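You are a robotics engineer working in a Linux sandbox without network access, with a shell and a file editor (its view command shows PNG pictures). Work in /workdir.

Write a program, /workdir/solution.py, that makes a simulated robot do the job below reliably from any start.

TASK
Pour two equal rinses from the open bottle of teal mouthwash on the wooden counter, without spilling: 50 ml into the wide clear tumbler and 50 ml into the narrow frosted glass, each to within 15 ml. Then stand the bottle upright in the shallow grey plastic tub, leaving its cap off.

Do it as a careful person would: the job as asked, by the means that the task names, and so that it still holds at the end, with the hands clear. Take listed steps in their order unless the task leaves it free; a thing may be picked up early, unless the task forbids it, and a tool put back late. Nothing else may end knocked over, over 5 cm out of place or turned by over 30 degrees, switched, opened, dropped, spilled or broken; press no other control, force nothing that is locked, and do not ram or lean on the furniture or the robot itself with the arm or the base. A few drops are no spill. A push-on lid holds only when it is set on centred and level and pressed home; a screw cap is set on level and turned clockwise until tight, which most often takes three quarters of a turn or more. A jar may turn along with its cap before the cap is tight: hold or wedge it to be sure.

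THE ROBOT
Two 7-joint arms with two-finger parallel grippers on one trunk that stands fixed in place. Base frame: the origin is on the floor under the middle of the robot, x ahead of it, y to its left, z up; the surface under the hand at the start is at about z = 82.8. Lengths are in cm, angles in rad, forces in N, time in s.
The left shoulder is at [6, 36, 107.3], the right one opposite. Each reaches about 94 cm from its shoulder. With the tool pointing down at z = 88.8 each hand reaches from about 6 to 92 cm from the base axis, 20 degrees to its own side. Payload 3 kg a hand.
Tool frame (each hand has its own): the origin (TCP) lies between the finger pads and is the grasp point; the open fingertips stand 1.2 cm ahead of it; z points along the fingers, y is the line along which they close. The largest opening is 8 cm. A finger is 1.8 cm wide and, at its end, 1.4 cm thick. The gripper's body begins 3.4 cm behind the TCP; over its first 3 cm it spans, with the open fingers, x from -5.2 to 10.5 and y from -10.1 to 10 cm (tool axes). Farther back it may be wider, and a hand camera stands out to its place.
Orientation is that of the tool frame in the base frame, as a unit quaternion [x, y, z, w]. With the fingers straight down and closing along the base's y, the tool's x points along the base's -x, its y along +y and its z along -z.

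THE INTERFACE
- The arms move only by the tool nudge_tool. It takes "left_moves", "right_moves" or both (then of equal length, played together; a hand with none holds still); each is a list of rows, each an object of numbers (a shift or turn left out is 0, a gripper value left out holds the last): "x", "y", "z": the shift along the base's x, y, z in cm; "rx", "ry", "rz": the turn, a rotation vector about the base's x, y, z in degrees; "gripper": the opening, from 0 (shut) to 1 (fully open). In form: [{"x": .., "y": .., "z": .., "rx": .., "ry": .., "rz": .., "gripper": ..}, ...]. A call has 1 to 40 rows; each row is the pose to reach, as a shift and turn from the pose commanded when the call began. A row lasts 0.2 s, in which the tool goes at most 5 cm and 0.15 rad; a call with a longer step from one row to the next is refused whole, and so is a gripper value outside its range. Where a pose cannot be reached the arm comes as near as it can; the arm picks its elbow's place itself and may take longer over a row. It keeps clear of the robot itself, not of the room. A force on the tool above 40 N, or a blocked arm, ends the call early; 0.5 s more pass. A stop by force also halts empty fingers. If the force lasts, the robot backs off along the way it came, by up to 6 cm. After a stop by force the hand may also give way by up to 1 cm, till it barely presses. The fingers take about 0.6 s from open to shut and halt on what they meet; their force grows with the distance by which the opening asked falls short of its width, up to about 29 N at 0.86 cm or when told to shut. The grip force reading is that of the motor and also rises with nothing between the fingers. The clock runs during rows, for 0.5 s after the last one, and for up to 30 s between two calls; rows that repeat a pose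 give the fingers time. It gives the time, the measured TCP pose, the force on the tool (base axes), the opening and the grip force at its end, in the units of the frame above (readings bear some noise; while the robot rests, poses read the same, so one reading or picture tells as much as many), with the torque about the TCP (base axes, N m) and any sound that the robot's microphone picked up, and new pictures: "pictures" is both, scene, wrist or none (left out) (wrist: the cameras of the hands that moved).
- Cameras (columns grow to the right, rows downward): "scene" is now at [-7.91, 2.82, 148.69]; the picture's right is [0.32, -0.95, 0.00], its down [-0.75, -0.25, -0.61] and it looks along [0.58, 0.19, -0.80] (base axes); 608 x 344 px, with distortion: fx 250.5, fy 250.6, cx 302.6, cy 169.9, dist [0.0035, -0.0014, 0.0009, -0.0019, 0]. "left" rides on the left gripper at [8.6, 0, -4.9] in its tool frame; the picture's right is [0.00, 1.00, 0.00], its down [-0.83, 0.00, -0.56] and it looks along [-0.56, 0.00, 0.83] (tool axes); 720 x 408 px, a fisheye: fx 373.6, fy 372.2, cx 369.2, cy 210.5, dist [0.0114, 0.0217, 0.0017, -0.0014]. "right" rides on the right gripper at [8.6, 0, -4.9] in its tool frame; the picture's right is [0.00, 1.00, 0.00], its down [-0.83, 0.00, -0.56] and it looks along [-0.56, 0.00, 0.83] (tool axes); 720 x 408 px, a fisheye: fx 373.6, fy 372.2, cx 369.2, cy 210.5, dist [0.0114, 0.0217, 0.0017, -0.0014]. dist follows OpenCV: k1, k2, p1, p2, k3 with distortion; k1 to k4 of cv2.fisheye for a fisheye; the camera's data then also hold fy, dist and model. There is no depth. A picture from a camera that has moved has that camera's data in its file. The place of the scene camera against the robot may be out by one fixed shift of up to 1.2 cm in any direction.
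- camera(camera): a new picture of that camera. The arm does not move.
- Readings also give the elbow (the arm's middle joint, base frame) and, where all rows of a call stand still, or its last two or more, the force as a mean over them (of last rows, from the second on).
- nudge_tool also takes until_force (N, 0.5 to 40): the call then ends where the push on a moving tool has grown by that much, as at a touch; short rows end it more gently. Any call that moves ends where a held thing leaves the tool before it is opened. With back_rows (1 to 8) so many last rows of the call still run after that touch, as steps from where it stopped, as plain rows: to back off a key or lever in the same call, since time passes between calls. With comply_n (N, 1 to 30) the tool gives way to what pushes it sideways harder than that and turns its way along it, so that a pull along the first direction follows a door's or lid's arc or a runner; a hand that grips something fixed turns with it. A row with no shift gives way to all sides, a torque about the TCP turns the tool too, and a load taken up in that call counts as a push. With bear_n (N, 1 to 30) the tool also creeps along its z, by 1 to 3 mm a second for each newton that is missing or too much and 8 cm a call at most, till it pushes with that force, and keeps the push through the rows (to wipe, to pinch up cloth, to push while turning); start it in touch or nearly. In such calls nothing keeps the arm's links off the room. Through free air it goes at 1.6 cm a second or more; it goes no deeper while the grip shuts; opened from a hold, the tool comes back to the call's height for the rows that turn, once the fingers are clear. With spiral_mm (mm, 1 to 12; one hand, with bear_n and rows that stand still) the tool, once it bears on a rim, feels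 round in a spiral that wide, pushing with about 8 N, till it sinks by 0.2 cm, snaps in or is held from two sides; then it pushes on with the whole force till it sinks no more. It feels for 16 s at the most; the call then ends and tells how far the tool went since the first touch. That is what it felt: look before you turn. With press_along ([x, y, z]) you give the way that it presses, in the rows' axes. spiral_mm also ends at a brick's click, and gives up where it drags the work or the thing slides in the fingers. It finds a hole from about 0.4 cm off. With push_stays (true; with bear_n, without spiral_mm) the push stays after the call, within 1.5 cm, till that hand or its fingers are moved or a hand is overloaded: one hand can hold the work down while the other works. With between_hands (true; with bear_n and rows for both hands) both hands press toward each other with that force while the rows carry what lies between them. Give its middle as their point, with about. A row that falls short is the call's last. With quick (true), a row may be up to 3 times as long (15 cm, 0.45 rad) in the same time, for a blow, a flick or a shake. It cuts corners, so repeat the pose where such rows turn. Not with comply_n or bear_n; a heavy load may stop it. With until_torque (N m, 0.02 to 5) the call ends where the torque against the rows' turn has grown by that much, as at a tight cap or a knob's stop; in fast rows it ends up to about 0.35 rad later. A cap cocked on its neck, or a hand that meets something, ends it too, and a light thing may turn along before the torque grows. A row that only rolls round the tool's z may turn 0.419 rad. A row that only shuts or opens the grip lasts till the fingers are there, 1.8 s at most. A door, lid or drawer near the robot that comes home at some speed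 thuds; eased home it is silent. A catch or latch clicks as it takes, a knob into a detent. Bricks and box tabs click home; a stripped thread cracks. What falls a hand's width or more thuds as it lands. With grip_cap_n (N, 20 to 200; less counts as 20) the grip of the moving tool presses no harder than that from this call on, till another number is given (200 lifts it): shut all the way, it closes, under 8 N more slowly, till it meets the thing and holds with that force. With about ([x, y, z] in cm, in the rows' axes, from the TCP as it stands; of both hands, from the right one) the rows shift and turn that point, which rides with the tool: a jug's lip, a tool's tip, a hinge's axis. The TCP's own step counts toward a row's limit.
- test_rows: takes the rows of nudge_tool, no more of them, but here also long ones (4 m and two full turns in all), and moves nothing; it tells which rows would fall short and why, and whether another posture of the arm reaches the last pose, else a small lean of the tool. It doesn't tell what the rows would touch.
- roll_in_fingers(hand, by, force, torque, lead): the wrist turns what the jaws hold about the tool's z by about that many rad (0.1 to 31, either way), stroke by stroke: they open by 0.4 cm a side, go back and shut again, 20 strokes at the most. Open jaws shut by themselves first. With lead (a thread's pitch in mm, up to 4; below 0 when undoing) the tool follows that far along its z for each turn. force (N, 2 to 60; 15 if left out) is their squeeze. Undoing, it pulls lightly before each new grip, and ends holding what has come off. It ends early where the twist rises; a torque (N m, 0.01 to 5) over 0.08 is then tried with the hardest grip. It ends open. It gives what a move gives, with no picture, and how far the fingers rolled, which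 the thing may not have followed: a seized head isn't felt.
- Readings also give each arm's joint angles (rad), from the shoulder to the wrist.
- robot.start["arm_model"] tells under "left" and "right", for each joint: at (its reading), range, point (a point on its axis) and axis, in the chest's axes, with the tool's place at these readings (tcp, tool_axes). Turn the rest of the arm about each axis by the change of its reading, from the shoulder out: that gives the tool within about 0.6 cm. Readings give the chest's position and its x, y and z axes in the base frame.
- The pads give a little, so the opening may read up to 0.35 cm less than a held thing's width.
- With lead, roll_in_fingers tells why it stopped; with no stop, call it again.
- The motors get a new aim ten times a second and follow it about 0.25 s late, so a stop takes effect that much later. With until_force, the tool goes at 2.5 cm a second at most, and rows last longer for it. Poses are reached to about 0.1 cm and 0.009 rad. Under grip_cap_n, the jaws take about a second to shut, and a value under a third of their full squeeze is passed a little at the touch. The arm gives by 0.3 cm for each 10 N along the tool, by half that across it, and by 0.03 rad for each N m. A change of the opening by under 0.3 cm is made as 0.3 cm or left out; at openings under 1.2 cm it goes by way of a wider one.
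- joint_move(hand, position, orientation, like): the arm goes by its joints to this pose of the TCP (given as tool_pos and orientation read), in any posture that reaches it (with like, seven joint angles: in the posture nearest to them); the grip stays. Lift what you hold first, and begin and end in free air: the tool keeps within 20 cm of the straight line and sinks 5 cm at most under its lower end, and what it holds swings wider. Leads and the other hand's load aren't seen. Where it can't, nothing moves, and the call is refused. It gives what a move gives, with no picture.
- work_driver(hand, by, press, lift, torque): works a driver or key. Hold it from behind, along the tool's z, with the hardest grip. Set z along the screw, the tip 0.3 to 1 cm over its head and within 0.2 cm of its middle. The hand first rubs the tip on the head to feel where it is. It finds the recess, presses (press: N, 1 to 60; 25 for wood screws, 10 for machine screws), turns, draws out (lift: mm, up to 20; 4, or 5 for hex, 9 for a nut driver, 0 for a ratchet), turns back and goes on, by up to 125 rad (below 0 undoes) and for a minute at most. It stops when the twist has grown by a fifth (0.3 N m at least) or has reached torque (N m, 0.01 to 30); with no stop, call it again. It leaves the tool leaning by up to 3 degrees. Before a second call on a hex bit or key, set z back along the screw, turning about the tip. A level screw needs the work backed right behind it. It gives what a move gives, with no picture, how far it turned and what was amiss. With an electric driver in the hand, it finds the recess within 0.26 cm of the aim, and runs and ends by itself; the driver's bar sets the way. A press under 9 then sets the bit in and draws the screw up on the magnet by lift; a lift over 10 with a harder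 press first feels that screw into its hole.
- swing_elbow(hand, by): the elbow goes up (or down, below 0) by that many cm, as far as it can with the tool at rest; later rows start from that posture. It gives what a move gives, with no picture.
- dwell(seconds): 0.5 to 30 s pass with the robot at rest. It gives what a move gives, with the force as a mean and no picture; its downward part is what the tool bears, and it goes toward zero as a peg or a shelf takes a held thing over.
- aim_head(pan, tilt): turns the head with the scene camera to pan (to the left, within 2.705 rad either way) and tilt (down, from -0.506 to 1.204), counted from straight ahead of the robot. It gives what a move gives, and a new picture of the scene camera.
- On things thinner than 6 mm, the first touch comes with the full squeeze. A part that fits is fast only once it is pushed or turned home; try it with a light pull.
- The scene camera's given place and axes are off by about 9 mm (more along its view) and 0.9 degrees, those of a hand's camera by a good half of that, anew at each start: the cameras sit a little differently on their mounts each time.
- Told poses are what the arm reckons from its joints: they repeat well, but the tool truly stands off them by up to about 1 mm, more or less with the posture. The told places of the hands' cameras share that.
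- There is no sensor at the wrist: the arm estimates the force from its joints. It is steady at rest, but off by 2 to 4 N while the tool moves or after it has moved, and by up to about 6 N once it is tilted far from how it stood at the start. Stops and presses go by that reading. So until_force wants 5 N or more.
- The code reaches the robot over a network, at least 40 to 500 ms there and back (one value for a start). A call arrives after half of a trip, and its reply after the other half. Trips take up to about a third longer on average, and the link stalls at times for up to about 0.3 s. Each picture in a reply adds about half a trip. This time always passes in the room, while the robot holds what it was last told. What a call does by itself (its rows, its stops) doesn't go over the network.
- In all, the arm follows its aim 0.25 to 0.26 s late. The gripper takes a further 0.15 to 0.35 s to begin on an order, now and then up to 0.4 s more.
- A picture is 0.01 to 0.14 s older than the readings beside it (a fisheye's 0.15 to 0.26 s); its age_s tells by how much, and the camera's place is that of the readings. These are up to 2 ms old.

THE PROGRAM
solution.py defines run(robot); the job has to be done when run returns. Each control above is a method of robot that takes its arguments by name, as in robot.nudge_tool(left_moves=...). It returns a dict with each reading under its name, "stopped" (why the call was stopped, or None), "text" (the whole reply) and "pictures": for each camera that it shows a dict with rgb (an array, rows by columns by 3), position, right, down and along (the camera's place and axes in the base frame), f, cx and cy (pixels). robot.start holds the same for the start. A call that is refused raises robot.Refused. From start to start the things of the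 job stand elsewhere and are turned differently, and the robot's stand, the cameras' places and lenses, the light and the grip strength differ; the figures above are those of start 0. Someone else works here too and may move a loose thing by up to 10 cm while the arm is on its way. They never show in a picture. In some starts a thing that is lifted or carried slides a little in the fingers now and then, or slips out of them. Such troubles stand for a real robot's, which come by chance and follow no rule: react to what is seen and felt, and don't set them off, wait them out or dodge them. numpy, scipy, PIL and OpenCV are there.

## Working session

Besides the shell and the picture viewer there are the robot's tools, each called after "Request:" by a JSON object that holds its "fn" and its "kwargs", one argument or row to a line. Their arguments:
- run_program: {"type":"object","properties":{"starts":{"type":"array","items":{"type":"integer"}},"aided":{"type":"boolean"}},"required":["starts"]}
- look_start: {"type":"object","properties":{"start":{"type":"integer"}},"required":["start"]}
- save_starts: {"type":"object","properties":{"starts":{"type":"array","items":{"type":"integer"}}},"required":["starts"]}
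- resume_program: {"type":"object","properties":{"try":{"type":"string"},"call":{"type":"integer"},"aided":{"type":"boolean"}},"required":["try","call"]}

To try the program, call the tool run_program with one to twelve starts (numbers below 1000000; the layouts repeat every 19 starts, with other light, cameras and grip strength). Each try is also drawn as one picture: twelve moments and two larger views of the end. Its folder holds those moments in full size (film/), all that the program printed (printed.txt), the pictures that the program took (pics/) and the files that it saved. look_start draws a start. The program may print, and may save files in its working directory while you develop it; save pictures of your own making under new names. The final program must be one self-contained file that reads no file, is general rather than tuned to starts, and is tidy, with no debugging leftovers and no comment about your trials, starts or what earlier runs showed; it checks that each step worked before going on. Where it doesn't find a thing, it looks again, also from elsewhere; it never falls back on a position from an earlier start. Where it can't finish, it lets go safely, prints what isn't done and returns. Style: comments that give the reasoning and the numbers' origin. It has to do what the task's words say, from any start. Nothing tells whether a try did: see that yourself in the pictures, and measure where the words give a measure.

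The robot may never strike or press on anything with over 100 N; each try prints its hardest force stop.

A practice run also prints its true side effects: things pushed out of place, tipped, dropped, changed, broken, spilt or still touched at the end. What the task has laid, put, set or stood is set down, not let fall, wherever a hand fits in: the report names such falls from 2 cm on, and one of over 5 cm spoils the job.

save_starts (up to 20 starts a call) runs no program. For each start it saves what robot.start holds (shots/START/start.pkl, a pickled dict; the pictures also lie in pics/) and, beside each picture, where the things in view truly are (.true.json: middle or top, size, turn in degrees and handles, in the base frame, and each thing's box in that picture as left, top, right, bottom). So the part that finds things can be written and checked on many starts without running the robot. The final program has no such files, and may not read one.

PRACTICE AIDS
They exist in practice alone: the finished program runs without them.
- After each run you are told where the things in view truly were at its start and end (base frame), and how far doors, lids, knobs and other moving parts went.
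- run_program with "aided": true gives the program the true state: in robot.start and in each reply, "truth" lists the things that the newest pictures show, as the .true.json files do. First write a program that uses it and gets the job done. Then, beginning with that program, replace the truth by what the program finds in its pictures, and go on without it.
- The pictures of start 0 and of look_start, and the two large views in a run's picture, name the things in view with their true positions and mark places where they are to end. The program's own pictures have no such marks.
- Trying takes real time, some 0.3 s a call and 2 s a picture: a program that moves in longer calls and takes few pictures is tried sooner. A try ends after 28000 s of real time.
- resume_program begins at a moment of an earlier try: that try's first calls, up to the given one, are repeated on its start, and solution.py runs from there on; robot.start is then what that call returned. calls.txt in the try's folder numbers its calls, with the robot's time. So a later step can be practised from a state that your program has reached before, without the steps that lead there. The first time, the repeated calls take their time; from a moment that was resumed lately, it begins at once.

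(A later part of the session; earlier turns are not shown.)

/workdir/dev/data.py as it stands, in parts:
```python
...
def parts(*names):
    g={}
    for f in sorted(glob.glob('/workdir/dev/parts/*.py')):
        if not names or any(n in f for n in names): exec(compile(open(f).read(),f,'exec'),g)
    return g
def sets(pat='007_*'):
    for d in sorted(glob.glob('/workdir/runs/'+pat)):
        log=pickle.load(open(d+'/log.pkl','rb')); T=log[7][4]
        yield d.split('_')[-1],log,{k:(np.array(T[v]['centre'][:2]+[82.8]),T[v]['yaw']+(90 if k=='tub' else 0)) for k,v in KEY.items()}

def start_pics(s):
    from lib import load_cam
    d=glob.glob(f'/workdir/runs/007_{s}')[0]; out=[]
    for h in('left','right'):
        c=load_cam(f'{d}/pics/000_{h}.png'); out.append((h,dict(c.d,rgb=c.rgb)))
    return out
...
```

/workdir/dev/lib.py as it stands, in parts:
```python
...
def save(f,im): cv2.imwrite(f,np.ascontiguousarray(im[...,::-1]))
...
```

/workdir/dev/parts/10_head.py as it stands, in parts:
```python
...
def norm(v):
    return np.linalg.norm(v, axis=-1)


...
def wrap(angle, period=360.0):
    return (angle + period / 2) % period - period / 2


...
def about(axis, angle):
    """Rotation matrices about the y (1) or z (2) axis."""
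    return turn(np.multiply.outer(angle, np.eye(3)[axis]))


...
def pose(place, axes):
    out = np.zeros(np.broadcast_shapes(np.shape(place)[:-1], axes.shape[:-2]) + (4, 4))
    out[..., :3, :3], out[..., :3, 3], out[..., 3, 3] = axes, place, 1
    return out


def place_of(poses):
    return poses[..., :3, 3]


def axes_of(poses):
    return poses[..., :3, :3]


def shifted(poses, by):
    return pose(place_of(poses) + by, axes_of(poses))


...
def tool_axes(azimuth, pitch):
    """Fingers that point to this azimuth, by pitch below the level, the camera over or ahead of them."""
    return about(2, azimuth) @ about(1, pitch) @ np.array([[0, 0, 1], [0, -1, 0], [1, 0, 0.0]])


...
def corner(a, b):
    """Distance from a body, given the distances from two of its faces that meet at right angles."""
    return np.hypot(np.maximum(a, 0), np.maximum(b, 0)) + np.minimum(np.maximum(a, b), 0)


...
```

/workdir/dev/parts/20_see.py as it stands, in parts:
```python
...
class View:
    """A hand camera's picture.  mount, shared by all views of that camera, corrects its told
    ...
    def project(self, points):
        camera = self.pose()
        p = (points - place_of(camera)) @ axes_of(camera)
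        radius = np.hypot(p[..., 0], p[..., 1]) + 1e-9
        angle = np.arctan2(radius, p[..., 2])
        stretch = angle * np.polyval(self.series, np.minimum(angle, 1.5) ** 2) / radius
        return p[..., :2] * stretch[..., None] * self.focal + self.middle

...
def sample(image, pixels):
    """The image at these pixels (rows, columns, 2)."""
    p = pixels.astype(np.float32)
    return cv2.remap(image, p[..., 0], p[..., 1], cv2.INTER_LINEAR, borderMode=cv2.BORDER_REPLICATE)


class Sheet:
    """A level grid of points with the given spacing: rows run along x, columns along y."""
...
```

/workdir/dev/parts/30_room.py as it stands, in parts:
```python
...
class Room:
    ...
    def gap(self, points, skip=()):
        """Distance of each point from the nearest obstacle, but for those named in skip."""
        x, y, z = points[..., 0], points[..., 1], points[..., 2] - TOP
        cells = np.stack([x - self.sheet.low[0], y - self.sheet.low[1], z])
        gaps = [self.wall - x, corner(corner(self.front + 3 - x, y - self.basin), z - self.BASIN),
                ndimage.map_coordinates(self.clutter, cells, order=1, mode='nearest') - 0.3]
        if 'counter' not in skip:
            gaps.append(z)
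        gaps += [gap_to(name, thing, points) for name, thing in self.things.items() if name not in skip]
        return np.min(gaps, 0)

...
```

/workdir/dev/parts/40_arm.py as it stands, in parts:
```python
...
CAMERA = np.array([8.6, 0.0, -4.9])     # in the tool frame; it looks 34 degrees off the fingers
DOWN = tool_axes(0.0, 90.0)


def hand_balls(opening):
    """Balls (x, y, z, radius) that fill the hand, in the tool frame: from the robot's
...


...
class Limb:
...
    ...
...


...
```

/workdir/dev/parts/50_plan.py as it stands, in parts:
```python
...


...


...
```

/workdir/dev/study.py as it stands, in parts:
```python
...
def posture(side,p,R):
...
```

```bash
        balls += [(x, finger, z, 0.72) for x in (-0.3, 0.3) for z in (0.5, -0.6)] + [(0, finger + s * 0.8, -2.3, 1.3)]
        balls += [(-4, s * 0.7, z, 1.4) for z in (-5.4, -7.4)]
        balls += [(x, s * y, z, 0.8) for x, z in ((9.3, -5.6), (10.3, -7.2), (8.2, -6.4)) for y in (0.5, 1.5)]
    for z, radius, count in ((-4.95, 1.5, 13), (-6.4, 2.1, 9), (-8.3, 2.7, 7)):
        balls += [(0, y, z, radius) for y in np.linspace(radius - 10.2, 10.2 - radius, count)]
    return np.array(balls)


def held_balls(grip):
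    """Points on the bottle as balls in the tool frame.  grip is the tool's pose in the bottle's frame."""
    heights = np.r_[np.linspace(0, 9.6, 8), 10.4, 11.4, 12.4, 14.6]
    points = np.vstack([flask_ring(h, 12) for h in heights] + [heading(np.arange(0, 360, 45)) * 1.66 + 12.8 * UP])
    return np.column_stack([carry(np.linalg.inv(grip), points), np.zeros(len(points))])


def placed(balls, tools):
    centres = carry(tools, balls[:, :3])
    return np.concatenate([centres, np.broadcast_to(balls[:, 3:], centres.shape[:-1] + (1,))], -1)


def posture(hand, tools):
    """How the arm holds these poses, with its elbow up as its controller keeps it: how easily
    (1 with room to spare in all joints, 0 at a limit), the reading of joint 7 (rad), and balls
    that fill wrist, forearm and elbow.  The lengths are those of robot.start['arm_model']: the
    wrist's centre lies 20.7 cm behind the TCP and 8.8 cm off the tool's axis, upper arm and
    forearm are 32.7 and 39.3 cm long, and joint 5 is bent 0.21 rad against the forearm."""
    shoulder = np.array([6, 36 * SIDE[hand], 107.3])
    x, z = tools[..., :3, 0], tools[..., :3, 2]
    centre = place_of(tools) - 20.7 * z
    offset = unit(across(shoulder + 20 * UP - centre, z))
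    for _ in range(20):
        wrist = centre + 8.8 * offset
        reach = norm(wrist - shoulder)
        along = unit(wrist - shoulder)
        normal = unit(np.cross(UP, along))
        above = np.cross(along, normal)
        bend = np.arccos(np.clip((39.28 ** 2 + reach ** 2 - 32.66 ** 2) / (2 * 39.28 * reach), -1, 1))[..., None]
        axis5 = np.cos(bend + 0.21) * along - np.sin(bend + 0.21) * above
        wanted = unit(-across(axis5, z))
        offset = unit(0.5 * offset + wanted)
    elbow = wrist - 39.28 * (np.cos(bend) * along - np.sin(bend) * above)
    axis6 = np.cross(z, offset)
    q5 = np.arctan2(dot(np.cross(normal, axis6), axis5), dot(normal, axis6))
    q6 = np.arccos(np.clip(dot(axis5, z), -1, 1))
    q7 = wrap(0.785 - SIDE[hand] * np.arctan2(dot(np.cross(offset, x), z), dot(offset, x)), 2 * np.pi) - 0.785
    # Joint 7 runs from -3.65 to 2.08.  With joint 6 near 0 the wrist is singular and may flip.
    ease = np.min([(71 - reach) / 5, (reach - 27) / 8, (2.3 - np.abs(q5)) / 0.7, (q6 - 0.12) / 0.5,
                   (3 - q6) / 0.4, (2.76 - np.abs(q7 + 0.785)) / 0.4, 1 - 20 * norm(offset - wanted)], 0)
    inward = -SIDE[hand] * axis6        # the forearm's cover bulges to this side
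    parts = [(wrist, 6.0), (wrist + 8 * inward, 5.3), (0.72 * wrist + 0.28 * elbow + 4 * inward, 6.7),
             (0.45 * wrist + 0.55 * elbow, 6.7), (0.2 * wrist + 0.8 * elbow, 7.0), (elbow, 8.0)]
    return ease, q7, np.stack([np.concatenate([p, np.full_like(bend, r)], -1) for p, r in parts], -2)


def gap_between(balls, others):
    """Distance of each of the balls from the nearest of the others (k, 4)."""
    a, b = balls[..., :3], others[:, :3]
    squares = dot(a, a)[..., None] - 2 * a @ b.T + dot(b, b)
    return (np.sqrt(np.maximum(squares, 0)) - others[:, 3]).min(-1) - balls[..., 3]


class Limb:
    """An arm with its fingers at an opening, and with the bottle in them if a grip is given."""

    def __init__(self, hand, opening, grip=None):
        self.hand, self.grip = hand, grip
        self.own = hand_balls(opening)
        self.load = np.zeros((0, 4)) if grip is None else held_balls(grip)

    def balls(self, tools):
        """All that it takes up in these poses, as (k, 4); the bottle is filled by every fifth point."""
        parts = [posture(self.hand, tools)[2], placed(self.own, tools), placed(self.load[::5] + [0, 0, 0, 1], tools)]
        return np.concatenate(parts, -2).reshape(-1, 4)

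    def assess(self, room, paths, skip=(), others=None):
        """For each path (n, k, 4, 4), the least ease of the arm and its least gap to the room on
        the way.  The other arm's balls count as 4 cm thicker, since its posture is less sure."""
        ease, q7, arm = posture(self.hand, paths)
        ease = np.where((np.abs(np.diff(q7)) < 2).all(1), ease.min(1), -1)
        gap = np.full(len(paths), -1.0)
        able = ease > 0
        skip = tuple(skip) + (() if self.grip is None else ('bottle',))
        parts = [(np.concatenate([arm[able], placed(self.own, paths[able])], 2), skip),
                 (placed(self.load, paths[able]), skip + ('counter',))]
        gaps = [room.gap(balls[..., :3], unseen) - balls[..., 3] for balls, unseen in parts]
        if others is not None:
            gaps += [gap_between(balls, others) - 4 for balls, _ in parts]
        gap[able] = np.concatenate(gaps, 2).min((1, 2), initial=np.inf)
        return ease, gap

    def rate(self, room, paths, skip=(), others=None, least=0.5):
        """A mark for each path: up to 2 for ease and 3 cm of room, -inf where it cannot be gone."""
        ease, gap = self.assess(room, paths, skip, others)
        mark = np.sqrt(np.clip(ease, 0, 1)) + np.sqrt(np.clip((gap - least) / 3, 0, 1))
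        return np.where((ease > 0) & (gap > least), mark, -np.inf)


def yaw_and_lean(tool):
    """A tool's orientation as a lean (rotation vector) from straight down, then a turn about the vertical."""
    q = Rotation.from_matrix(axes_of(tool) @ DOWN.T).as_quat()
    yaw = np.degrees(2 * np.arctan2(q[2], q[3]))
    return yaw, turn_of(about(2, -yaw) @ axes_of(tool) @ DOWN.T)


def glide(a, b, step=4.5, spin=8.0, long_way=False):
    """Poses from a to b in steps of at most so many cm and degrees.  The lean changes evenly in
    the hand's own axes, so a bottle in it is never tipped farther than at a or b."""
    (yaw_a, lean_a), (yaw_b, lean_b) = yaw_and_lean(a), yaw_and_lean(b)
    swing = wrap(yaw_b - yaw_a)
    swing -= 360 * np.copysign(long_way, swing)
    way = place_of(b) - place_of(a)
    count = int(np.ceil(max(norm(way) / step, 1.05 * np.hypot(swing, norm(lean_b - lean_a)) / spin, 1)))
    t = np.arange(1, count + 1)[:, None] / count
    return pose(place_of(a) + t * way, about(2, yaw_a + t[:, 0] * swing) @ turn(lean_a + t * (lean_b - lean_a)) @ DOWN)


def through(first, keys, **pace):
    return np.concatenate([glide(a, b, **pace) for a, b in zip([first, *keys], keys)])


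def hover(hand, tool, height):
    """A pose over this one, with the fingers nearly down, in which the wrist can turn freely.
    At a pitch of 75 degrees a held bottle leans by 30 at most, far from where it would spill."""
    axes = tool_axes(yaw_and_lean(tool)[0], 75.0)
    inward = unit((np.array([6, 36 * SIDE[hand], 0]) - place_of(tool)) * [1, 1, 0])
    over = np.r_[place_of(tool)[:2], max(TOP + height, place_of(tool)[2])]
    options = pose(over + np.arange(0, 21, 4)[:, None] * inward, axes)
    return options[np.argmax(np.minimum(posture(hand, options)[0], 0.4))]


def routes(room, limb, a, b, others):
    """Paths through free air from a to b, the shortest first.  With the TCP 23 cm over the
    counter a held bottle clears the glasses by 3 cm."""
    found = []
    for height, long_way in itertools.product((23, 29, 35), (False, True)):
        over_a, over_b = hover(limb.hand, a, height), hover(limb.hand, b, height)
        for start, end in itertools.product(([over_a], []), ([over_b], [])):
            leave, arrive = (start or [a])[0], (end or [b])[0]
            parts = [through(a, start)] if start else []
            parts += [glide(leave, arrive, long_way=long_way)] + ([glide(arrive, b)] if end else [])
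            path = np.concatenate(parts)
            ease, gap = limb.assess(room, path[None, :max(len(path) - 1, 1)], others=others)
            if ease[0] > 0 and gap[0] > 0.5:
                found.append((len(path) + 12 * max(3 - gap[0], 0) + 40 * max(0.5 - ease[0], 0), path))
    return [path for _, path in sorted(found, key=lambda f: f[0])]
E
cat > parts/50_plan.py <<'E'


# ---------------------------------------------------------------------------- planning

# The fingers take the flask by its flat faces, coming along its wide side with the camera on
# top, so that pouring is a plain pitch forward.  These are the tool's poses in the bottle's frame:
# as deep as the palm allows, which stays 0.5 cm off the shoulder.  The steeper one lifts the
# hand over the basin, but dips the camera lower in a pour.
GRIPS = [pose((-1.3, 0, 8.5), tool_axes(0.0, 45.0)), pose((-1.9, 0, 8.4), tool_axes(0.0, 57.0))]
HELD, OPEN = 4.2, 6.4           # openings of the fingers: on the flask, and 1.1 cm off each face
BACK_OFF = np.array([-3.4, 0, 7.3])     # from the grip to where the fingertips are over the mouth
RINSES = ('tumbler', 'glass')


def flask_cells():
    """The middles of cells of 0.25 cm that fill the bottle's hollow, and one cell's volume."""
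    x, y, z = grid(*(np.arange(low + 0.125, high, 0.25) for low, high in ((-4, 4), (-2.25, 2.25), (0.2, 14.6))))
    half = np.interp(z, *FLASK.T)
    inside = (x / (half - FLASK_WALL)) ** 4 + (y / (half * FLASK_FLAT - FLASK_WALL)) ** 4 < 1
    return np.column_stack([x, y, z])[inside], 0.25 ** 3


CELLS, CELL = flask_cells()


def lip_of(roll):
    """The lowest point of the mouth, for a bottle that is rolled about its axis and then tipped."""
    mouth = flask_ring(FLASK[-1, 0], 48, FLASK_WALL)
    return mouth[np.argmax(mouth @ heading(-roll))]


def tilt_for(content, roll):
    """The tilt at which the bottle keeps just this much; it loses about 7 ml for each degree."""
    tilts = np.arange(120.0, 39.0, -4.0)
    depths = (CELLS - lip_of(roll)) @ (about(1, tilts) @ about(2, roll))[:, 2].T
    return float(np.interp(content, (depths < 0).sum(0) * CELL, tilts))


def approach(bottles, grip):
    """Paths of the open fingers onto standing bottles: (n, 3, 4, 4)."""
    return np.stack([bottles @ shifted(grip, share * BACK_OFF) for share in (1, 0.5, 0)], 1)


def lowering(bottles, grip):
    """Paths that set the bottle down in these poses, from a height that clears the glasses."""
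    return np.stack([shifted(bottles, height * UP) @ grip for height in (13, 8, 4, 0)], 1)


def rate_stands(room, hand, grip, bottles, skip=()):
    """How well the hand can set the bottle down in each pose and leave it, or come and take it."""
    return np.minimum(Limb(hand, OPEN).rate(room, approach(bottles, grip), ('bottle',), least=0.2),
                      Limb(hand, HELD, grip).rate(room, lowering(bottles, grip), skip, least=0.2))


def tub_stands(room, hand, grip):
    """Poses for the bottle in the tub, the best first.  The tub's floor is 6.6 cm wide and the
    flask 4.2 cm thick; turned by 20 degrees it still has 0.5 cm on each side."""
    tub = room.things['tub']
    end, swing, along = grid((0, 180), np.arange(-20, 21, 5), (0, -2.5, 2.5))
    bottles = pose(tub.place + along[:, None] * heading(tub.yaw) + TUB_FLOOR * UP, about(2, tub.yaw + end + swing))
    marks = rate_stands(room, hand, grip, bottles, ('tub',)) - (swing / 22) ** 2 - np.abs(along) / 12
    return ranked(marks, bottles)


def ranked(marks, options):
    """(mark, option) for all that can be done, the best first."""
    return [(marks[i], options[i]) for i in np.argsort(-marks) if np.isfinite(marks[i])]


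class Pour(namedtuple('Pour', 'name azimuth roll lift')):
    """A way to pour into the named glass: the bottle is rolled about its axis and tips toward
    azimuth; its lip stays lift above the least height that the glass allows."""

    # The stream lands 1 to 2 cm beyond the lip, so the lip stays this far short of the middle.
    SHORT = {'tumbler': 1.4, 'glass': 0.7}

    def bottle(self, grip, tilts):
        """The bottle's poses for a glass at the origin and an azimuth of 0.  The lip sinks as the
        bottle tips: as far as leaves 1.2 cm between the rim and the bottle or the hand."""
        axes = about(1, tilts) @ about(2, self.roll)
        heights = SOLIDS[self.name][3] + np.arange(17, 1.4, -0.25)
        lips = np.multiply.outer(heights + TOP, UP) - [self.SHORT[self.name], 0, 0]
        bottles = pose(lips[:, None] - axes @ lip_of(self.roll), axes)
        balls = placed(np.vstack([hand_balls(HELD), held_balls(grip)]), bottles @ grip)
        gap = (gap_to(self.name, Thing(TOP * UP, 0.0), balls[..., :3]) - balls[..., 3]).min(-1)
        lowest = np.maximum((gap > 1.2).cumprod(0).sum(0) - 1, 0)
        return shifted(bottles[lowest, np.arange(len(tilts))], (self.lift - TOP) * UP)

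    def tools(self, room, grip, tilts):
        glass = pose(room.things[self.name].place, about(2, self.azimuth))
        return glass[..., None, :, :] @ self.bottle(grip, np.array(tilts, float)) @ grip


ENTRY_TILT = 30.0


def tilts_to(last):
    return np.linspace(ENTRY_TILT, last, int((last - ENTRY_TILT) / 7) + 2)


def pours(room, hand, grip, name, remains):
    """Ways to pour into a glass until the bottle keeps so much, the best first.  A rolled bottle
    pours from a corner of its mouth and a high lip aims worse, so both are last resorts."""
    azimuths = np.arange(0.0, 360.0, 10.0)
    limb, marks, options = Limb(hand, HELD, grip), [], []
    for roll, lift in ((0, 0), (0, 1.5), (20, 0), (-20, 0), (35, 0), (-35, 0), (0, 3)):
        # 6 degrees beyond the reckoned tilt allow for a bottle that is emptier or has slid.
        paths = Pour(name, azimuths, roll, lift).tools(room, grip, tilts_to(tilt_for(remains, roll) + 6))
        marks.append(limb.rate(room, paths, (name,), least=1.0) - abs(roll) / 35 - lift / 3)
        options += [Pour(name, azimuth, roll, lift) for azimuth in azimuths]
        if np.max(marks[-1]) > 1.5:
            break
    return ranked(np.concatenate(marks), options)


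def viewpoints(room, hand, name, others, steepness):
    """Poses from which the hand's camera sees a thing past the room and the other arm, the best
    first: from about 28 cm and about so many degrees above the level.  The camera is under the hand."""
    azimuth, slope, distance, pan = grid(range(0, 360, 15), steepness + np.array([0, 8, 16]), (27, 34, 42), (0, -28, 28))
    target = room.things[name].place + 2 * UP
    away = np.sin(np.radians(slope))[:, None] * UP - np.cos(np.radians(slope))[:, None] * heading(azimuth)
    axes = tool_axes(azimuth + pan + 180, 180 - 34 - slope)
    tools = pose(target + distance[:, None] * away - axes @ CAMERA, axes)
    others = others[np.unique((others / 2).round(), axis=0, return_index=True)[1]]
    marks = Limb(hand, 8.0).rate(room, tools[:, None], others=others, least=2.0)
    # The cone from the camera to the thing's foot, as a row of balls that shrink toward the camera.
    share = np.linspace(0.08, 1, 16)
    cone = np.dstack([target + (distance[:, None] * share)[..., None] * away[:, None],
                      np.tile((1 - share) * min(SOLIDS[name][1], 3.2), (len(tools), 1))])
    clear = np.minimum(room.gap(cone[..., :3], (name, 'counter')) - cone[..., 3], gap_between(cone, others)).min(1)
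    marks += np.clip(clear, -2, 1.5) / 2 - (slope - steepness) / 25 - distance / 25 - np.abs(pan) / 100
    return ranked(np.where(clear > -0.5, marks, -np.inf), tools)
E
cat > t8.py <<'E'
from data import *
globals().update(parts())
import time
from lib import truth
from study import offs
# room of start19 (layout 0, offset 0), shifted for each layout
s,log,T=next(sets('007_start19'))
m={h:np.zeros(6) for h in SIDE}; V=[View(l[2],m[l[1]]) for l in log[:8]]+[View(p,m[h]) for h,p in start_pics(s)]
t0=time.time(); th,sc=search_counter(V,1.2); calibrate(V,th,m); th,sc=search_counter(V,.3); calibrate(V,th,m); print(sc,time.time()-t0)
R0=Room(V,th); print(R0.front,R0.wall,R0.basin,time.time()-t0)
L={}
for s in range(19):
    T=truth(s); L[s]=(offs(s),{k:(np.array(T[v]['centre'][:2]+[82.8]),T[v]['yaw']+(90. if k=='tub' else 0.)) for k,v in KEY.items()})
pickle.dump((dict(front=R0.front,wall=R0.wall,basin=R0.basin,clutter=R0.clutter),L),open('/workdir/dev/layouts.pkl','wb'))
cv2.imwrite('/tmp/a.png',cv2.resize(cv2.applyColorMap(((R0.clutter==0).sum(-1)*11).astype(np.uint8),cv2.COLORMAP_JET),None,fx=4,fy=4,interpolation=cv2.INTER_NEAREST))
E
cat >> data.py <<'E'
def layout_room(G,s,things=None):
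    base,L=pickle.load(open('/workdir/dev/layouts.pkl','rb')); o,T=L[s]
    r=G['Room'].__new__(G['Room']); r.things={k:G['Thing'](*v) for k,v in (things or T).items()}
    r.front,r.wall,r.basin,r.clutter=base['front']+o[0],base['wall']+o[0],base['basin']+o[1],base['clutter']
    r.sheet=G['Sheet'](np.array([20,-75])+o,np.array([21,-74])+o,.5); return r
E
cat > t9.py <<'E'
from data import *
G=parts(); globals().update(G)
import time
f=lambda x: ' -- ' if not np.isfinite(x) else f'{x:4.1f}'
best=lambda r: r[0][0] if r else -np.inf
for s in range(19):
    room=layout_room(G,s); line=f'{s:2d}'; t0=time.time(); b=room.things['bottle']
    for h in SIDE:
        for g in GRIPS:
            pk=rate_stands(room,h,g,pose(b.place,about(2,b.yaw+np.array([0,180.]))))
            p1,p2=pours(room,h,g,'tumbler',140),pours(room,h,g,'glass',90)
            line+=f' |{h[0]} {f(pk[0])}{f(pk[1])} {f(best(p1))}{f(best(p2))}{"r" if p2 and p2[0][1].roll else " "}{f(best(tub_stands(room,h,g)))}'
    print(line,f'{time.time()-t0:.1f}')
E
python t8.py && python t9.py
```

```text
{'tub': 0.8430118560791016, 'tumbler': 0.7576930522918701, 'bottle': 0.8744605183601379, 'glass': 0.725536584854126} 13.769043684005737
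42.5 94.0 -27.7 14.623469352722168
 0 |l  1.7 --   2.0 2.0  2.0 |l  1.7 --   2.0 2.0  2.0 |r  0.9 --   1.9 0.7r 1.5 |r  --  1.5  1.9 0.8r 1.9 0.4
 1 |l  --  --   2.0 2.0  1.4 |l  --  --   2.0 2.0  1.6 |r  --  --   2.0 2.0  1.9 |r  0.7 --   2.0 2.0  2.0 0.2
 2 |l  --  --   2.0 1.8  1.8 |l  --  --   2.0 1.8  1.8 |r  --  --   1.3 --   1.7 |r  --  --   1.3 --   1.8 0.5
 3 |l  1.5 --   2.0 2.0  --  |l  1.4 --   2.0 2.0  --  |r  --  2.0  2.0 2.0  1.6 |r  1.4 1.9  2.0 2.0  1.8 0.2
 4 |l  1.9 2.0  1.2 2.0  1.7 |l  2.0 2.0  1.0 2.0  1.2 |r  --  1.8  0.9 2.0  2.0 |r  --  1.5  0.4 2.0  2.0 0.5
 5 |l  --  --   2.0 2.0  1.2 |l  --  --   2.0 1.9  1.3 |r  --  --   2.0 2.0  1.6 |r  --  1.1  2.0 2.0  2.0 0.2
 6 |l  --  --   2.0 0.6r 0.6 |l  --  --   2.0 0.5r 0.4 |r  2.0 2.0  1.4 1.3  1.9 |r  2.0 2.0  1.3 1.1  2.0 0.6
 7 |l  1.5 1.8  2.0 2.0  1.5 |l  1.7 1.7  2.0 2.0  0.6 |r  --  1.7  2.0 1.4r 2.0 |r  1.1 1.6  2.0 1.4r 2.0 0.4
 8 |l  --  --   2.0 2.0  2.0 |l  --  --   2.0 2.0  1.9 |r  1.7 --   2.0 2.0  1.7 |r  1.7 --   2.0 2.0  2.0 0.2
 9 |l  --  --   2.0 2.0  2.0 |l  --  --   1.9 2.0  2.0 |r  --  --   1.6 --   1.2 |r  1.1 1.5  1.6 --   1.7 0.4
10 |l  --  --   2.0 1.9  --  |l  --  --   2.0 1.9  --  |r  2.0 2.0  1.5 0.1r 1.9 |r  2.0 2.0  1.5 0.2r 1.9 0.4
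11 |l  1.5 --   2.0 2.0  1.9 |l  2.0 --   2.0 2.0  1.6 |r  2.0 1.3  1.3 2.0  2.0 |r  2.0 1.5  1.2 2.0  2.0 0.4
12 |l  --  1.5  2.0 1.9  0.3 |l  1.5 1.7  2.0 1.9  --  |r  2.0 1.5  2.0 1.4r 1.5 |r  1.9 1.7  2.0 1.4r 0.6 0.4
13 |l  1.9 --   2.0 2.0  0.5 |l  2.0 --   2.0 2.0  1.6 |r  1.5 1.9  1.8 1.8  2.0 |r  1.3 2.0  1.6 1.5  2.0 0.2
14 |l  --  1.8  2.0 0.9r --  |l  --  --   2.0 0.8r --  |r  2.0 2.0  2.0 1.1r 1.8 |r  2.0 2.0  2.0 0.9r 1.8 0.5
15 |l  --  1.9  2.0 2.0  1.2 |l  --  1.8  2.0 2.0  1.4 |r  1.8 --   2.0 1.4r 2.0 |r  1.9 --   2.0 1.4r 2.0 0.4
16 |l  0.9 --   2.0 2.0  1.7 |l  0.8 --   2.0 2.0  1.6 |r  1.4 --   2.0 1.2  1.9 |r  1.4 --   2.0 1.6  1.8 0.3
17 |l  1.9 1.2  2.0 2.0  1.8 |l  1.9 1.4  2.0 2.0  1.9 |r  --  1.3  2.0 2.0  1.5 |r  --  --   2.0 2.0  1.9 0.2
18 |l  --  --   2.0 2.0  --  |l  --  --   1.9 2.0  --  |r  --  --   2.0 2.0  1.7 |r  --  --   2.0 2.0  1.7 0.2
```

```bash
cd /workdir/dev && cat > t10.py <<'E'
from data import *
G=parts(); globals().update(G)
import study
for s in (1,2,5,18):
    room=layout_room(G,s); b=room.things['bottle']; print(s,{k:(v.place[:2].round(),v.yaw) for k,v in room.things.items()},room.wall,room.basin)
    for h in SIDE:
        for e in(0,180):
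          line=f'  {h} az {wrap(b.yaw+e):.0f}'
          for p,gx,gz in((45,-1.3,8.5),(57,-1.9,8.4),(66,-2.5,8.6)):
            g=pose((gx,0,gz),tool_axes(0.,float(p))); t=pose(b.place,about(2,b.yaw+e))@g
            k=study.posture(SIDE[h],place_of(t),axes_of(t)); ease,_,arm=posture(h,t); B=np.vstack([arm,placed(hand_balls(OPEN),t)])
            gap=room.gap(B[:,:3],('bottle',))-B[:,3]
            line+=f' | d{k["d"]:.0f} q5 {k["q5"]:.1f} q6 {k["q6"]:.2f} q7 {k["q7"]:.1f} e{k["err"]:.2f} gap {gap.min():.1f}@{gap.argmin()}'
          print(line)
E
python t10.py
```

```text
1 {'bottle': (array([ 77., -27.]), -7.0), 'tumbler': (array([61.,  7.]), -55.0), 'glass': (array([53., -7.]), 147.0), 'tub': (array([ 63., -23.]), -32.0)} 99.0 -32.7
  left az -7 | d75 q5 0.7 q6 0.74 q7 -2.1 e0.00 gap 0.8@28 | d77 q5 0.5 q6 0.89 q7 -2.3 e0.00 gap 1.0@26 | d78 q5 0.3 q6 1.02 q7 -2.4 e0.00 gap 1.1@26
  left az 173 | d102 q5 -0.4 q6 2.05 q7 0.6 e0.00 gap -1.9@8 | d99 q5 -0.3 q6 1.88 q7 0.5 e0.00 gap 0.6@11 | d96 q5 -0.2 q6 1.75 q7 0.5 e0.00 gap 0.5@11
  right az -7 | d55 q5 -1.8 q6 0.12 q7 -1.2 e0.07 gap 0.8@28 | d53 q5 -0.8 q6 0.14 q7 -2.2 e0.00 gap 1.0@26 | d53 q5 -0.3 q6 0.31 q7 -2.6 e0.00 gap 1.1@26
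  right az 173 | d81 q5 0.2 q6 2.16 q7 0.2 e0.00 gap -1.9@8 | d77 q5 0.1 q6 1.97 q7 0.2 e0.00 gap 0.6@11 | d74 q5 0.1 q6 1.83 q7 0.2 e0.00 gap 0.5@11
2 {'bottle': (array([ 80., -17.]), 21.0), 'tumbler': (array([55., 26.]), 172.0), 'glass': (array([76., 22.]), -135.0), 'tub': (array([71., 12.]), 13.0)} 104.0 -27.7
  left az 21 | d75 q5 0.8 q6 1.06 q7 -1.7 e0.00 gap 2.4@49 | d76 q5 0.6 q6 1.11 q7 -1.8 e0.00 gap 2.9@49 | d77 q5 0.4 q6 1.17 q7 -1.9 e0.00 gap 3.5@49
  left az -159 | d93 q5 -0.6 q6 1.89 q7 0.9 e0.00 gap 1.2@8 | d91 q5 -0.4 q6 1.76 q7 0.9 e0.00 gap 4.4@8 | d89 q5 -0.3 q6 1.66 q7 0.9 e0.00 gap 5.1@37
  right az 21 | d56 q5 2.4 q6 0.16 q7 0.7 e0.51 gap 2.4@49 | d56 q5 0.4 q6 0.14 q7 -3.6 e0.00 gap 2.9@49 | d58 q5 0.1 q6 0.36 q7 -3.4 e0.00 gap 3.5@49
  right az -159 | d86 q5 -0.1 q6 2.17 q7 -0.1 e0.00 gap 1.2@8 | d82 q5 -0.1 q6 1.98 q7 -0.1 e0.00 gap 4.4@8 | d79 q5 -0.0 q6 1.83 q7 -0.1 e0.00 gap 5.1@37
5 {'bottle': (array([ 65., -33.]), 13.0), 'tumbler': (array([57.,  1.]), 118.0), 'glass': (array([55., -9.]), 25.0), 'tub': (array([ 59., -18.]), 179.0)} 99.0 -37.7
  left az 13 | d76 q5 0.8 q6 1.14 q7 -1.6 e0.00 gap 0.2@25 | d76 q5 0.6 q6 1.17 q7 -1.7 e0.00 gap 0.1@25 | d77 q5 0.4 q6 1.22 q7 -1.8 e0.00 gap 0.0@24
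  left az -167 | d91 q5 -0.6 q6 1.83 q7 0.9 e0.00 gap 0.7@13 | d89 q5 -0.5 q6 1.71 q7 1.0 e0.00 gap 0.9@13 | d87 q5 -0.3 q6 1.62 q7 1.0 e0.00 gap 1.0@13
  right az 13 | d48 q5 2.5 q6 0.12 q7 0.6 e0.00 gap 0.2@25 | d40 q5 2.2 q6 0.13 q7 0.8 e0.52 gap 0.1@25 | d41 q5 0.5 q6 0.11 q7 -3.7 e0.00 gap 0.0@24
  right az -167 | d68 q5 -0.1 q6 1.93 q7 -0.1 e0.00 gap 0.7@13 | d65 q5 -0.1 q6 1.61 q7 -0.1 e0.00 gap 0.9@13 | d62 q5 -0.1 q6 1.40 q7 -0.1 e0.00 gap 1.0@13
18 {'bottle': (array([ 49., -35.]), 83.0), 'tumbler': (array([66., -5.]), 5.0), 'glass': (array([53., -7.]), -52.0), 'tub': (array([ 80., -20.]), 103.0)} 99.0 -37.7
  left az 83 | d89 q5 0.4 q6 2.04 q7 -0.6 e0.00 gap -0.3@25 | d86 q5 0.3 q6 1.88 q7 -0.6 e0.00 gap -0.6@24 | d84 q5 0.2 q6 1.75 q7 -0.6 e0.00 gap -1.0@24
  left az -97 | d65 q5 -1.1 q6 0.56 q7 1.6 e0.00 gap 2.0@13 | d66 q5 -0.7 q6 0.63 q7 1.9 e0.00 gap 2.7@13 | d67 q5 -0.4 q6 0.75 q7 2.2 e0.00 gap 3.3@13
  right az 83 | d38 q5 1.0 q6 1.00 q7 0.7 e0.00 gap -0.3@25 | d36 q5 0.8 q6 0.83 q7 0.9 e0.00 gap -0.6@24 | d36 q5 0.7 q6 0.72 q7 1.0 e0.00 gap -1.0@24
  right az -97 | d41 q5 -0.8 q6 1.15 q7 -0.6 e0.00 gap 2.0@13 | d40 q5 -0.7 q6 0.97 q7 -0.7 e0.00 gap 2.7@13 | d38 q5 -0.5 q6 0.85 q7 -0.8 e0.00 gap 3.3@13
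```

```bash
cd /workdir/dev && python - <<'E'
p='parts/40_arm.py'; s=open(p).read()
s=s.replace('''    # Joint 7 runs from -3.65 to 2.08.  With joint 6 near 0 the wrist is singular and may flip.
    ease = np.min([(71 - reach) / 5, (reach - 27) / 8, (2.3 - np.abs(q5)) / 0.7, (q6 - 0.12) / 0.5,
                   (3 - q6) / 0.4, (2.76 - np.abs(q7 + 0.785)) / 0.4, 1 - 20 * norm(offset - wanted)], 0)
''','''    ease = np.min([(2.3 - np.abs(q5)) / 0.7, (q6 - 0.15) / 0.5, (3 - q6) / 0.4,
                   (2.76 - np.abs(q7 + 0.785)) / 0.4, 1 - 20 * norm(offset - wanted)], 0)
    # Joint 7 runs from -3.65 to 2.08.  With joint 6 near 0 the wrist is singular: a small swing
    # of the elbow then changes joints 5 and 7 a lot, and only the robot can tell if it will do.
    singular = q6 < 0.4
    ease = np.min([np.where(singular, np.maximum(ease, DOUBTFUL), ease), (71 - reach) / 5, (reach - 27) / 8], 0)
    q7 = np.where(singular, np.nan, q7)
''')
s=s.replace("DOWN = tool_axes(0.0, 90.0)\n","DOWN = tool_axes(0.0, 90.0)\nDOUBTFUL = 0.01                         # the ease of a pose that the arm may or may not reach\n")
s=s.replace("ease = np.where((np.abs(np.diff(q7)) < 2).all(1), ease.min(1), -1)","ease = np.where((np.abs(np.diff(q7)) > 2).any(1), -1, ease.min(1))")
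s=s.replace('''        mark = np.sqrt(np.clip(ease, 0, 1)) + np.sqrt(np.clip((gap - least) / 3, 0, 1))
''','''        mark = np.sqrt(np.clip(ease, 0, 1)) + np.sqrt(np.clip((gap - least) / 3, 0, 1)) - (ease <= DOUBTFUL)
''')
open(p,'w').write(s)
p='parts/30_room.py'; s=open(p).read()
s=s.replace("gaps = [self.wall - x, corner(corner(self.front + 3 - x, y - self.basin), z - self.BASIN),","# The basin begins 4.5 cm behind the counter's edge; its corners are rounded by 1.5 cm.\n        beside_basin = corner(self.front + 6 - x, y - self.basin + 1.5) - 1.5\n        gaps = [self.wall - x, corner(beside_basin, z - self.BASIN),")
open(p,'w').write(s)
p='parts/50_plan.py'; s=open(p).read()
i=s.index("def approach("); j=s.index("def tub_stands")
s=s[:i]+'''def rate_stands(room, hand, grip, bottles):
    """How well the hand can set the bottle down in each pose and leave it, or come and take it."""
    keys = [bottles @ shifted(grip, by) for by in (BACK_OFF, BACK_OFF / 2, 0 * UP, LIFT / 2, LIFT)]
    return Limb(hand, OPEN).rate(room, np.stack(keys, 1), ('bottle',), least=0.2)


'''+s[j:]
s=s.replace("rate_stands(room, hand, grip, bottles, ('tub',))","rate_stands(room, hand, grip, bottles)")
s=s.replace("RINSES = ","LIFT = 13 * UP                          # the bottle's foot then clears the glasses by 2.5 cm\nRINSES = ")
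open(p,'w').write(s)
E
python t9.py; python - <<'E'
from data import *
globals().update(parts())
from lib import *
cal=pickle.load(open('/tmp/cal.pkl','rb'))
s,log,T=next(sets('007_start24')); m=cal[s][0]; V=[View(l[2],m[l[1]]) for l in log[:8]]+[View(p,m[h]) for h,p in start_pics(s)]
sh=Sheet((42,-50),(62,-30),.055); rows=[]
for h in(0,7.5):
    row=[]
    for v in(V[0],V[1],V[2],V[9]):
        im=sample(v.rgb,v.project(sh.at(TOP+h))).astype(np.uint8)
        d=corner(47.3+6-sh.xy[...,0],sh.xy[...,1]+37.5+1.5)-1.5; im[np.abs(d)<.04]=(0,255,0); row.append(im)
    rows.append(np.hstack(row))
save('/tmp/a.png',np.vstack(rows))
E
```

```text
 0 |l  1.6 --   2.0 2.0  2.0 |l  1.7 --   2.0 2.0  2.0 |r -0.2 --   1.9 0.7r 1.5 |r -0.2 1.5  1.9 0.8r 1.9 0.4
 1 |l  --  --   2.0 2.0  1.4 |l  --  --   2.0 2.0  1.6 |r -0.4 --   2.0 2.0  1.9 |r -0.4 --   2.0 2.0  2.0 0.2
 2 |l  --  --   2.0 1.8  1.8 |l  --  --   2.0 1.8  1.7 |r -0.0 --   1.3 --   1.6 |r  0.1 --   1.3 --   1.7 0.5
 3 |l  1.5 --   2.0 2.0  --  |l  1.4 --   2.0 2.0  --  |r  --  2.0  2.0 2.0  1.5 |r  1.4 1.9  2.0 2.0  1.8 0.2
 4 |l  1.9 2.0  1.2 2.0  1.7 |l  2.0 2.0  1.0 2.0  1.2 |r  --  1.8  0.9 2.0  2.0 |r  --  1.5  0.4 2.0  2.0 0.4
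 5 |l  --  --   2.0 2.0  1.2 |l  --  --   2.0 1.9  1.3 |r -0.8 --   2.0 2.0  1.6 |r  --  1.1  2.0 2.0  2.0 0.2
 6 |l  0.1 --   2.0 0.6r 0.6 |l  --  --   2.0 0.5r 0.4 |r  2.0 2.0  1.4 1.3  1.9 |r  2.0 2.0  1.3 1.1  2.0 0.6
 7 |l  1.5 1.7  2.0 2.0  1.5 |l  1.7 1.6  2.0 2.0  0.6 |r  --  1.7  2.0 1.4r 2.0 |r  1.1 1.6  2.0 1.4r 2.0 0.4
 8 |l  --  --   2.0 2.0  2.0 |l  --  --   2.0 2.0  1.9 |r  2.0 --   2.0 2.0  1.7 |r  2.0 --   2.0 2.0  2.0 0.2
 9 |l  --  --   2.0 2.0  2.0 |l  --  --   1.9 2.0  2.0 |r  --  --   1.6 --   1.2 |r  1.1 1.5  1.6 --   1.7 0.3
10 |l  --  0.1  2.0 1.9  --  |l  --  0.1  2.0 1.9  --  |r  2.0 2.0  1.5 0.1r 1.9 |r  2.0 2.0  1.5 0.2r 1.9 0.4
11 |l  1.5-0.6  2.0 2.0  1.9 |l  2.0-0.4  2.0 2.0  1.6 |r  2.0 1.3  1.3 2.0  2.0 |r  2.0 1.5  1.2 2.0  2.0 0.3
12 |l  --  1.5  2.0 1.9  0.3 |l  1.5 1.7  2.0 1.9  --  |r  2.0 1.5  2.0 1.4r 1.5 |r  1.9 1.7  2.0 1.4r 0.6 0.3
13 |l  2.0 --   2.0 2.0  0.3 |l  1.9 --   2.0 2.0  1.5 |r  1.5 1.9  1.8 1.8  2.0 |r  1.2 2.0  1.6 1.5  2.0 0.2
14 |l  --  1.7  2.0 0.9r --  |l  --  --   2.0 0.8r --  |r  2.0 2.0  2.0 1.1r 1.7 |r  2.0 2.0  2.0 0.9r 1.7 0.5
15 |l  --  2.0  2.0 2.0  1.1 |l  --  1.9  2.0 2.0  1.4 |r  1.8 0.1  2.0 1.4r 2.0 |r  1.9 0.1  2.0 1.4r 2.0 0.4
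16 |l  1.3 --   2.0 2.0  1.7 |l  1.3 --   2.0 2.0  1.6 |r  1.8 --   2.0 1.2  1.9 |r  1.9 --   2.0 1.6  1.8 0.3
17 |l  1.9 1.2  2.0 2.0  1.7 |l  1.9 1.4  2.0 2.0  1.8 |r  --  1.3  2.0 2.0  1.5 |r  --  --   2.0 2.0  1.8 0.2
18 |l  --  1.4  2.0 2.0  --  |l  --  --   1.9 2.0  --  |r  --  1.8  2.0 2.0  1.7 |r  --  1.9  2.0 2.0  1.7 0.2
```

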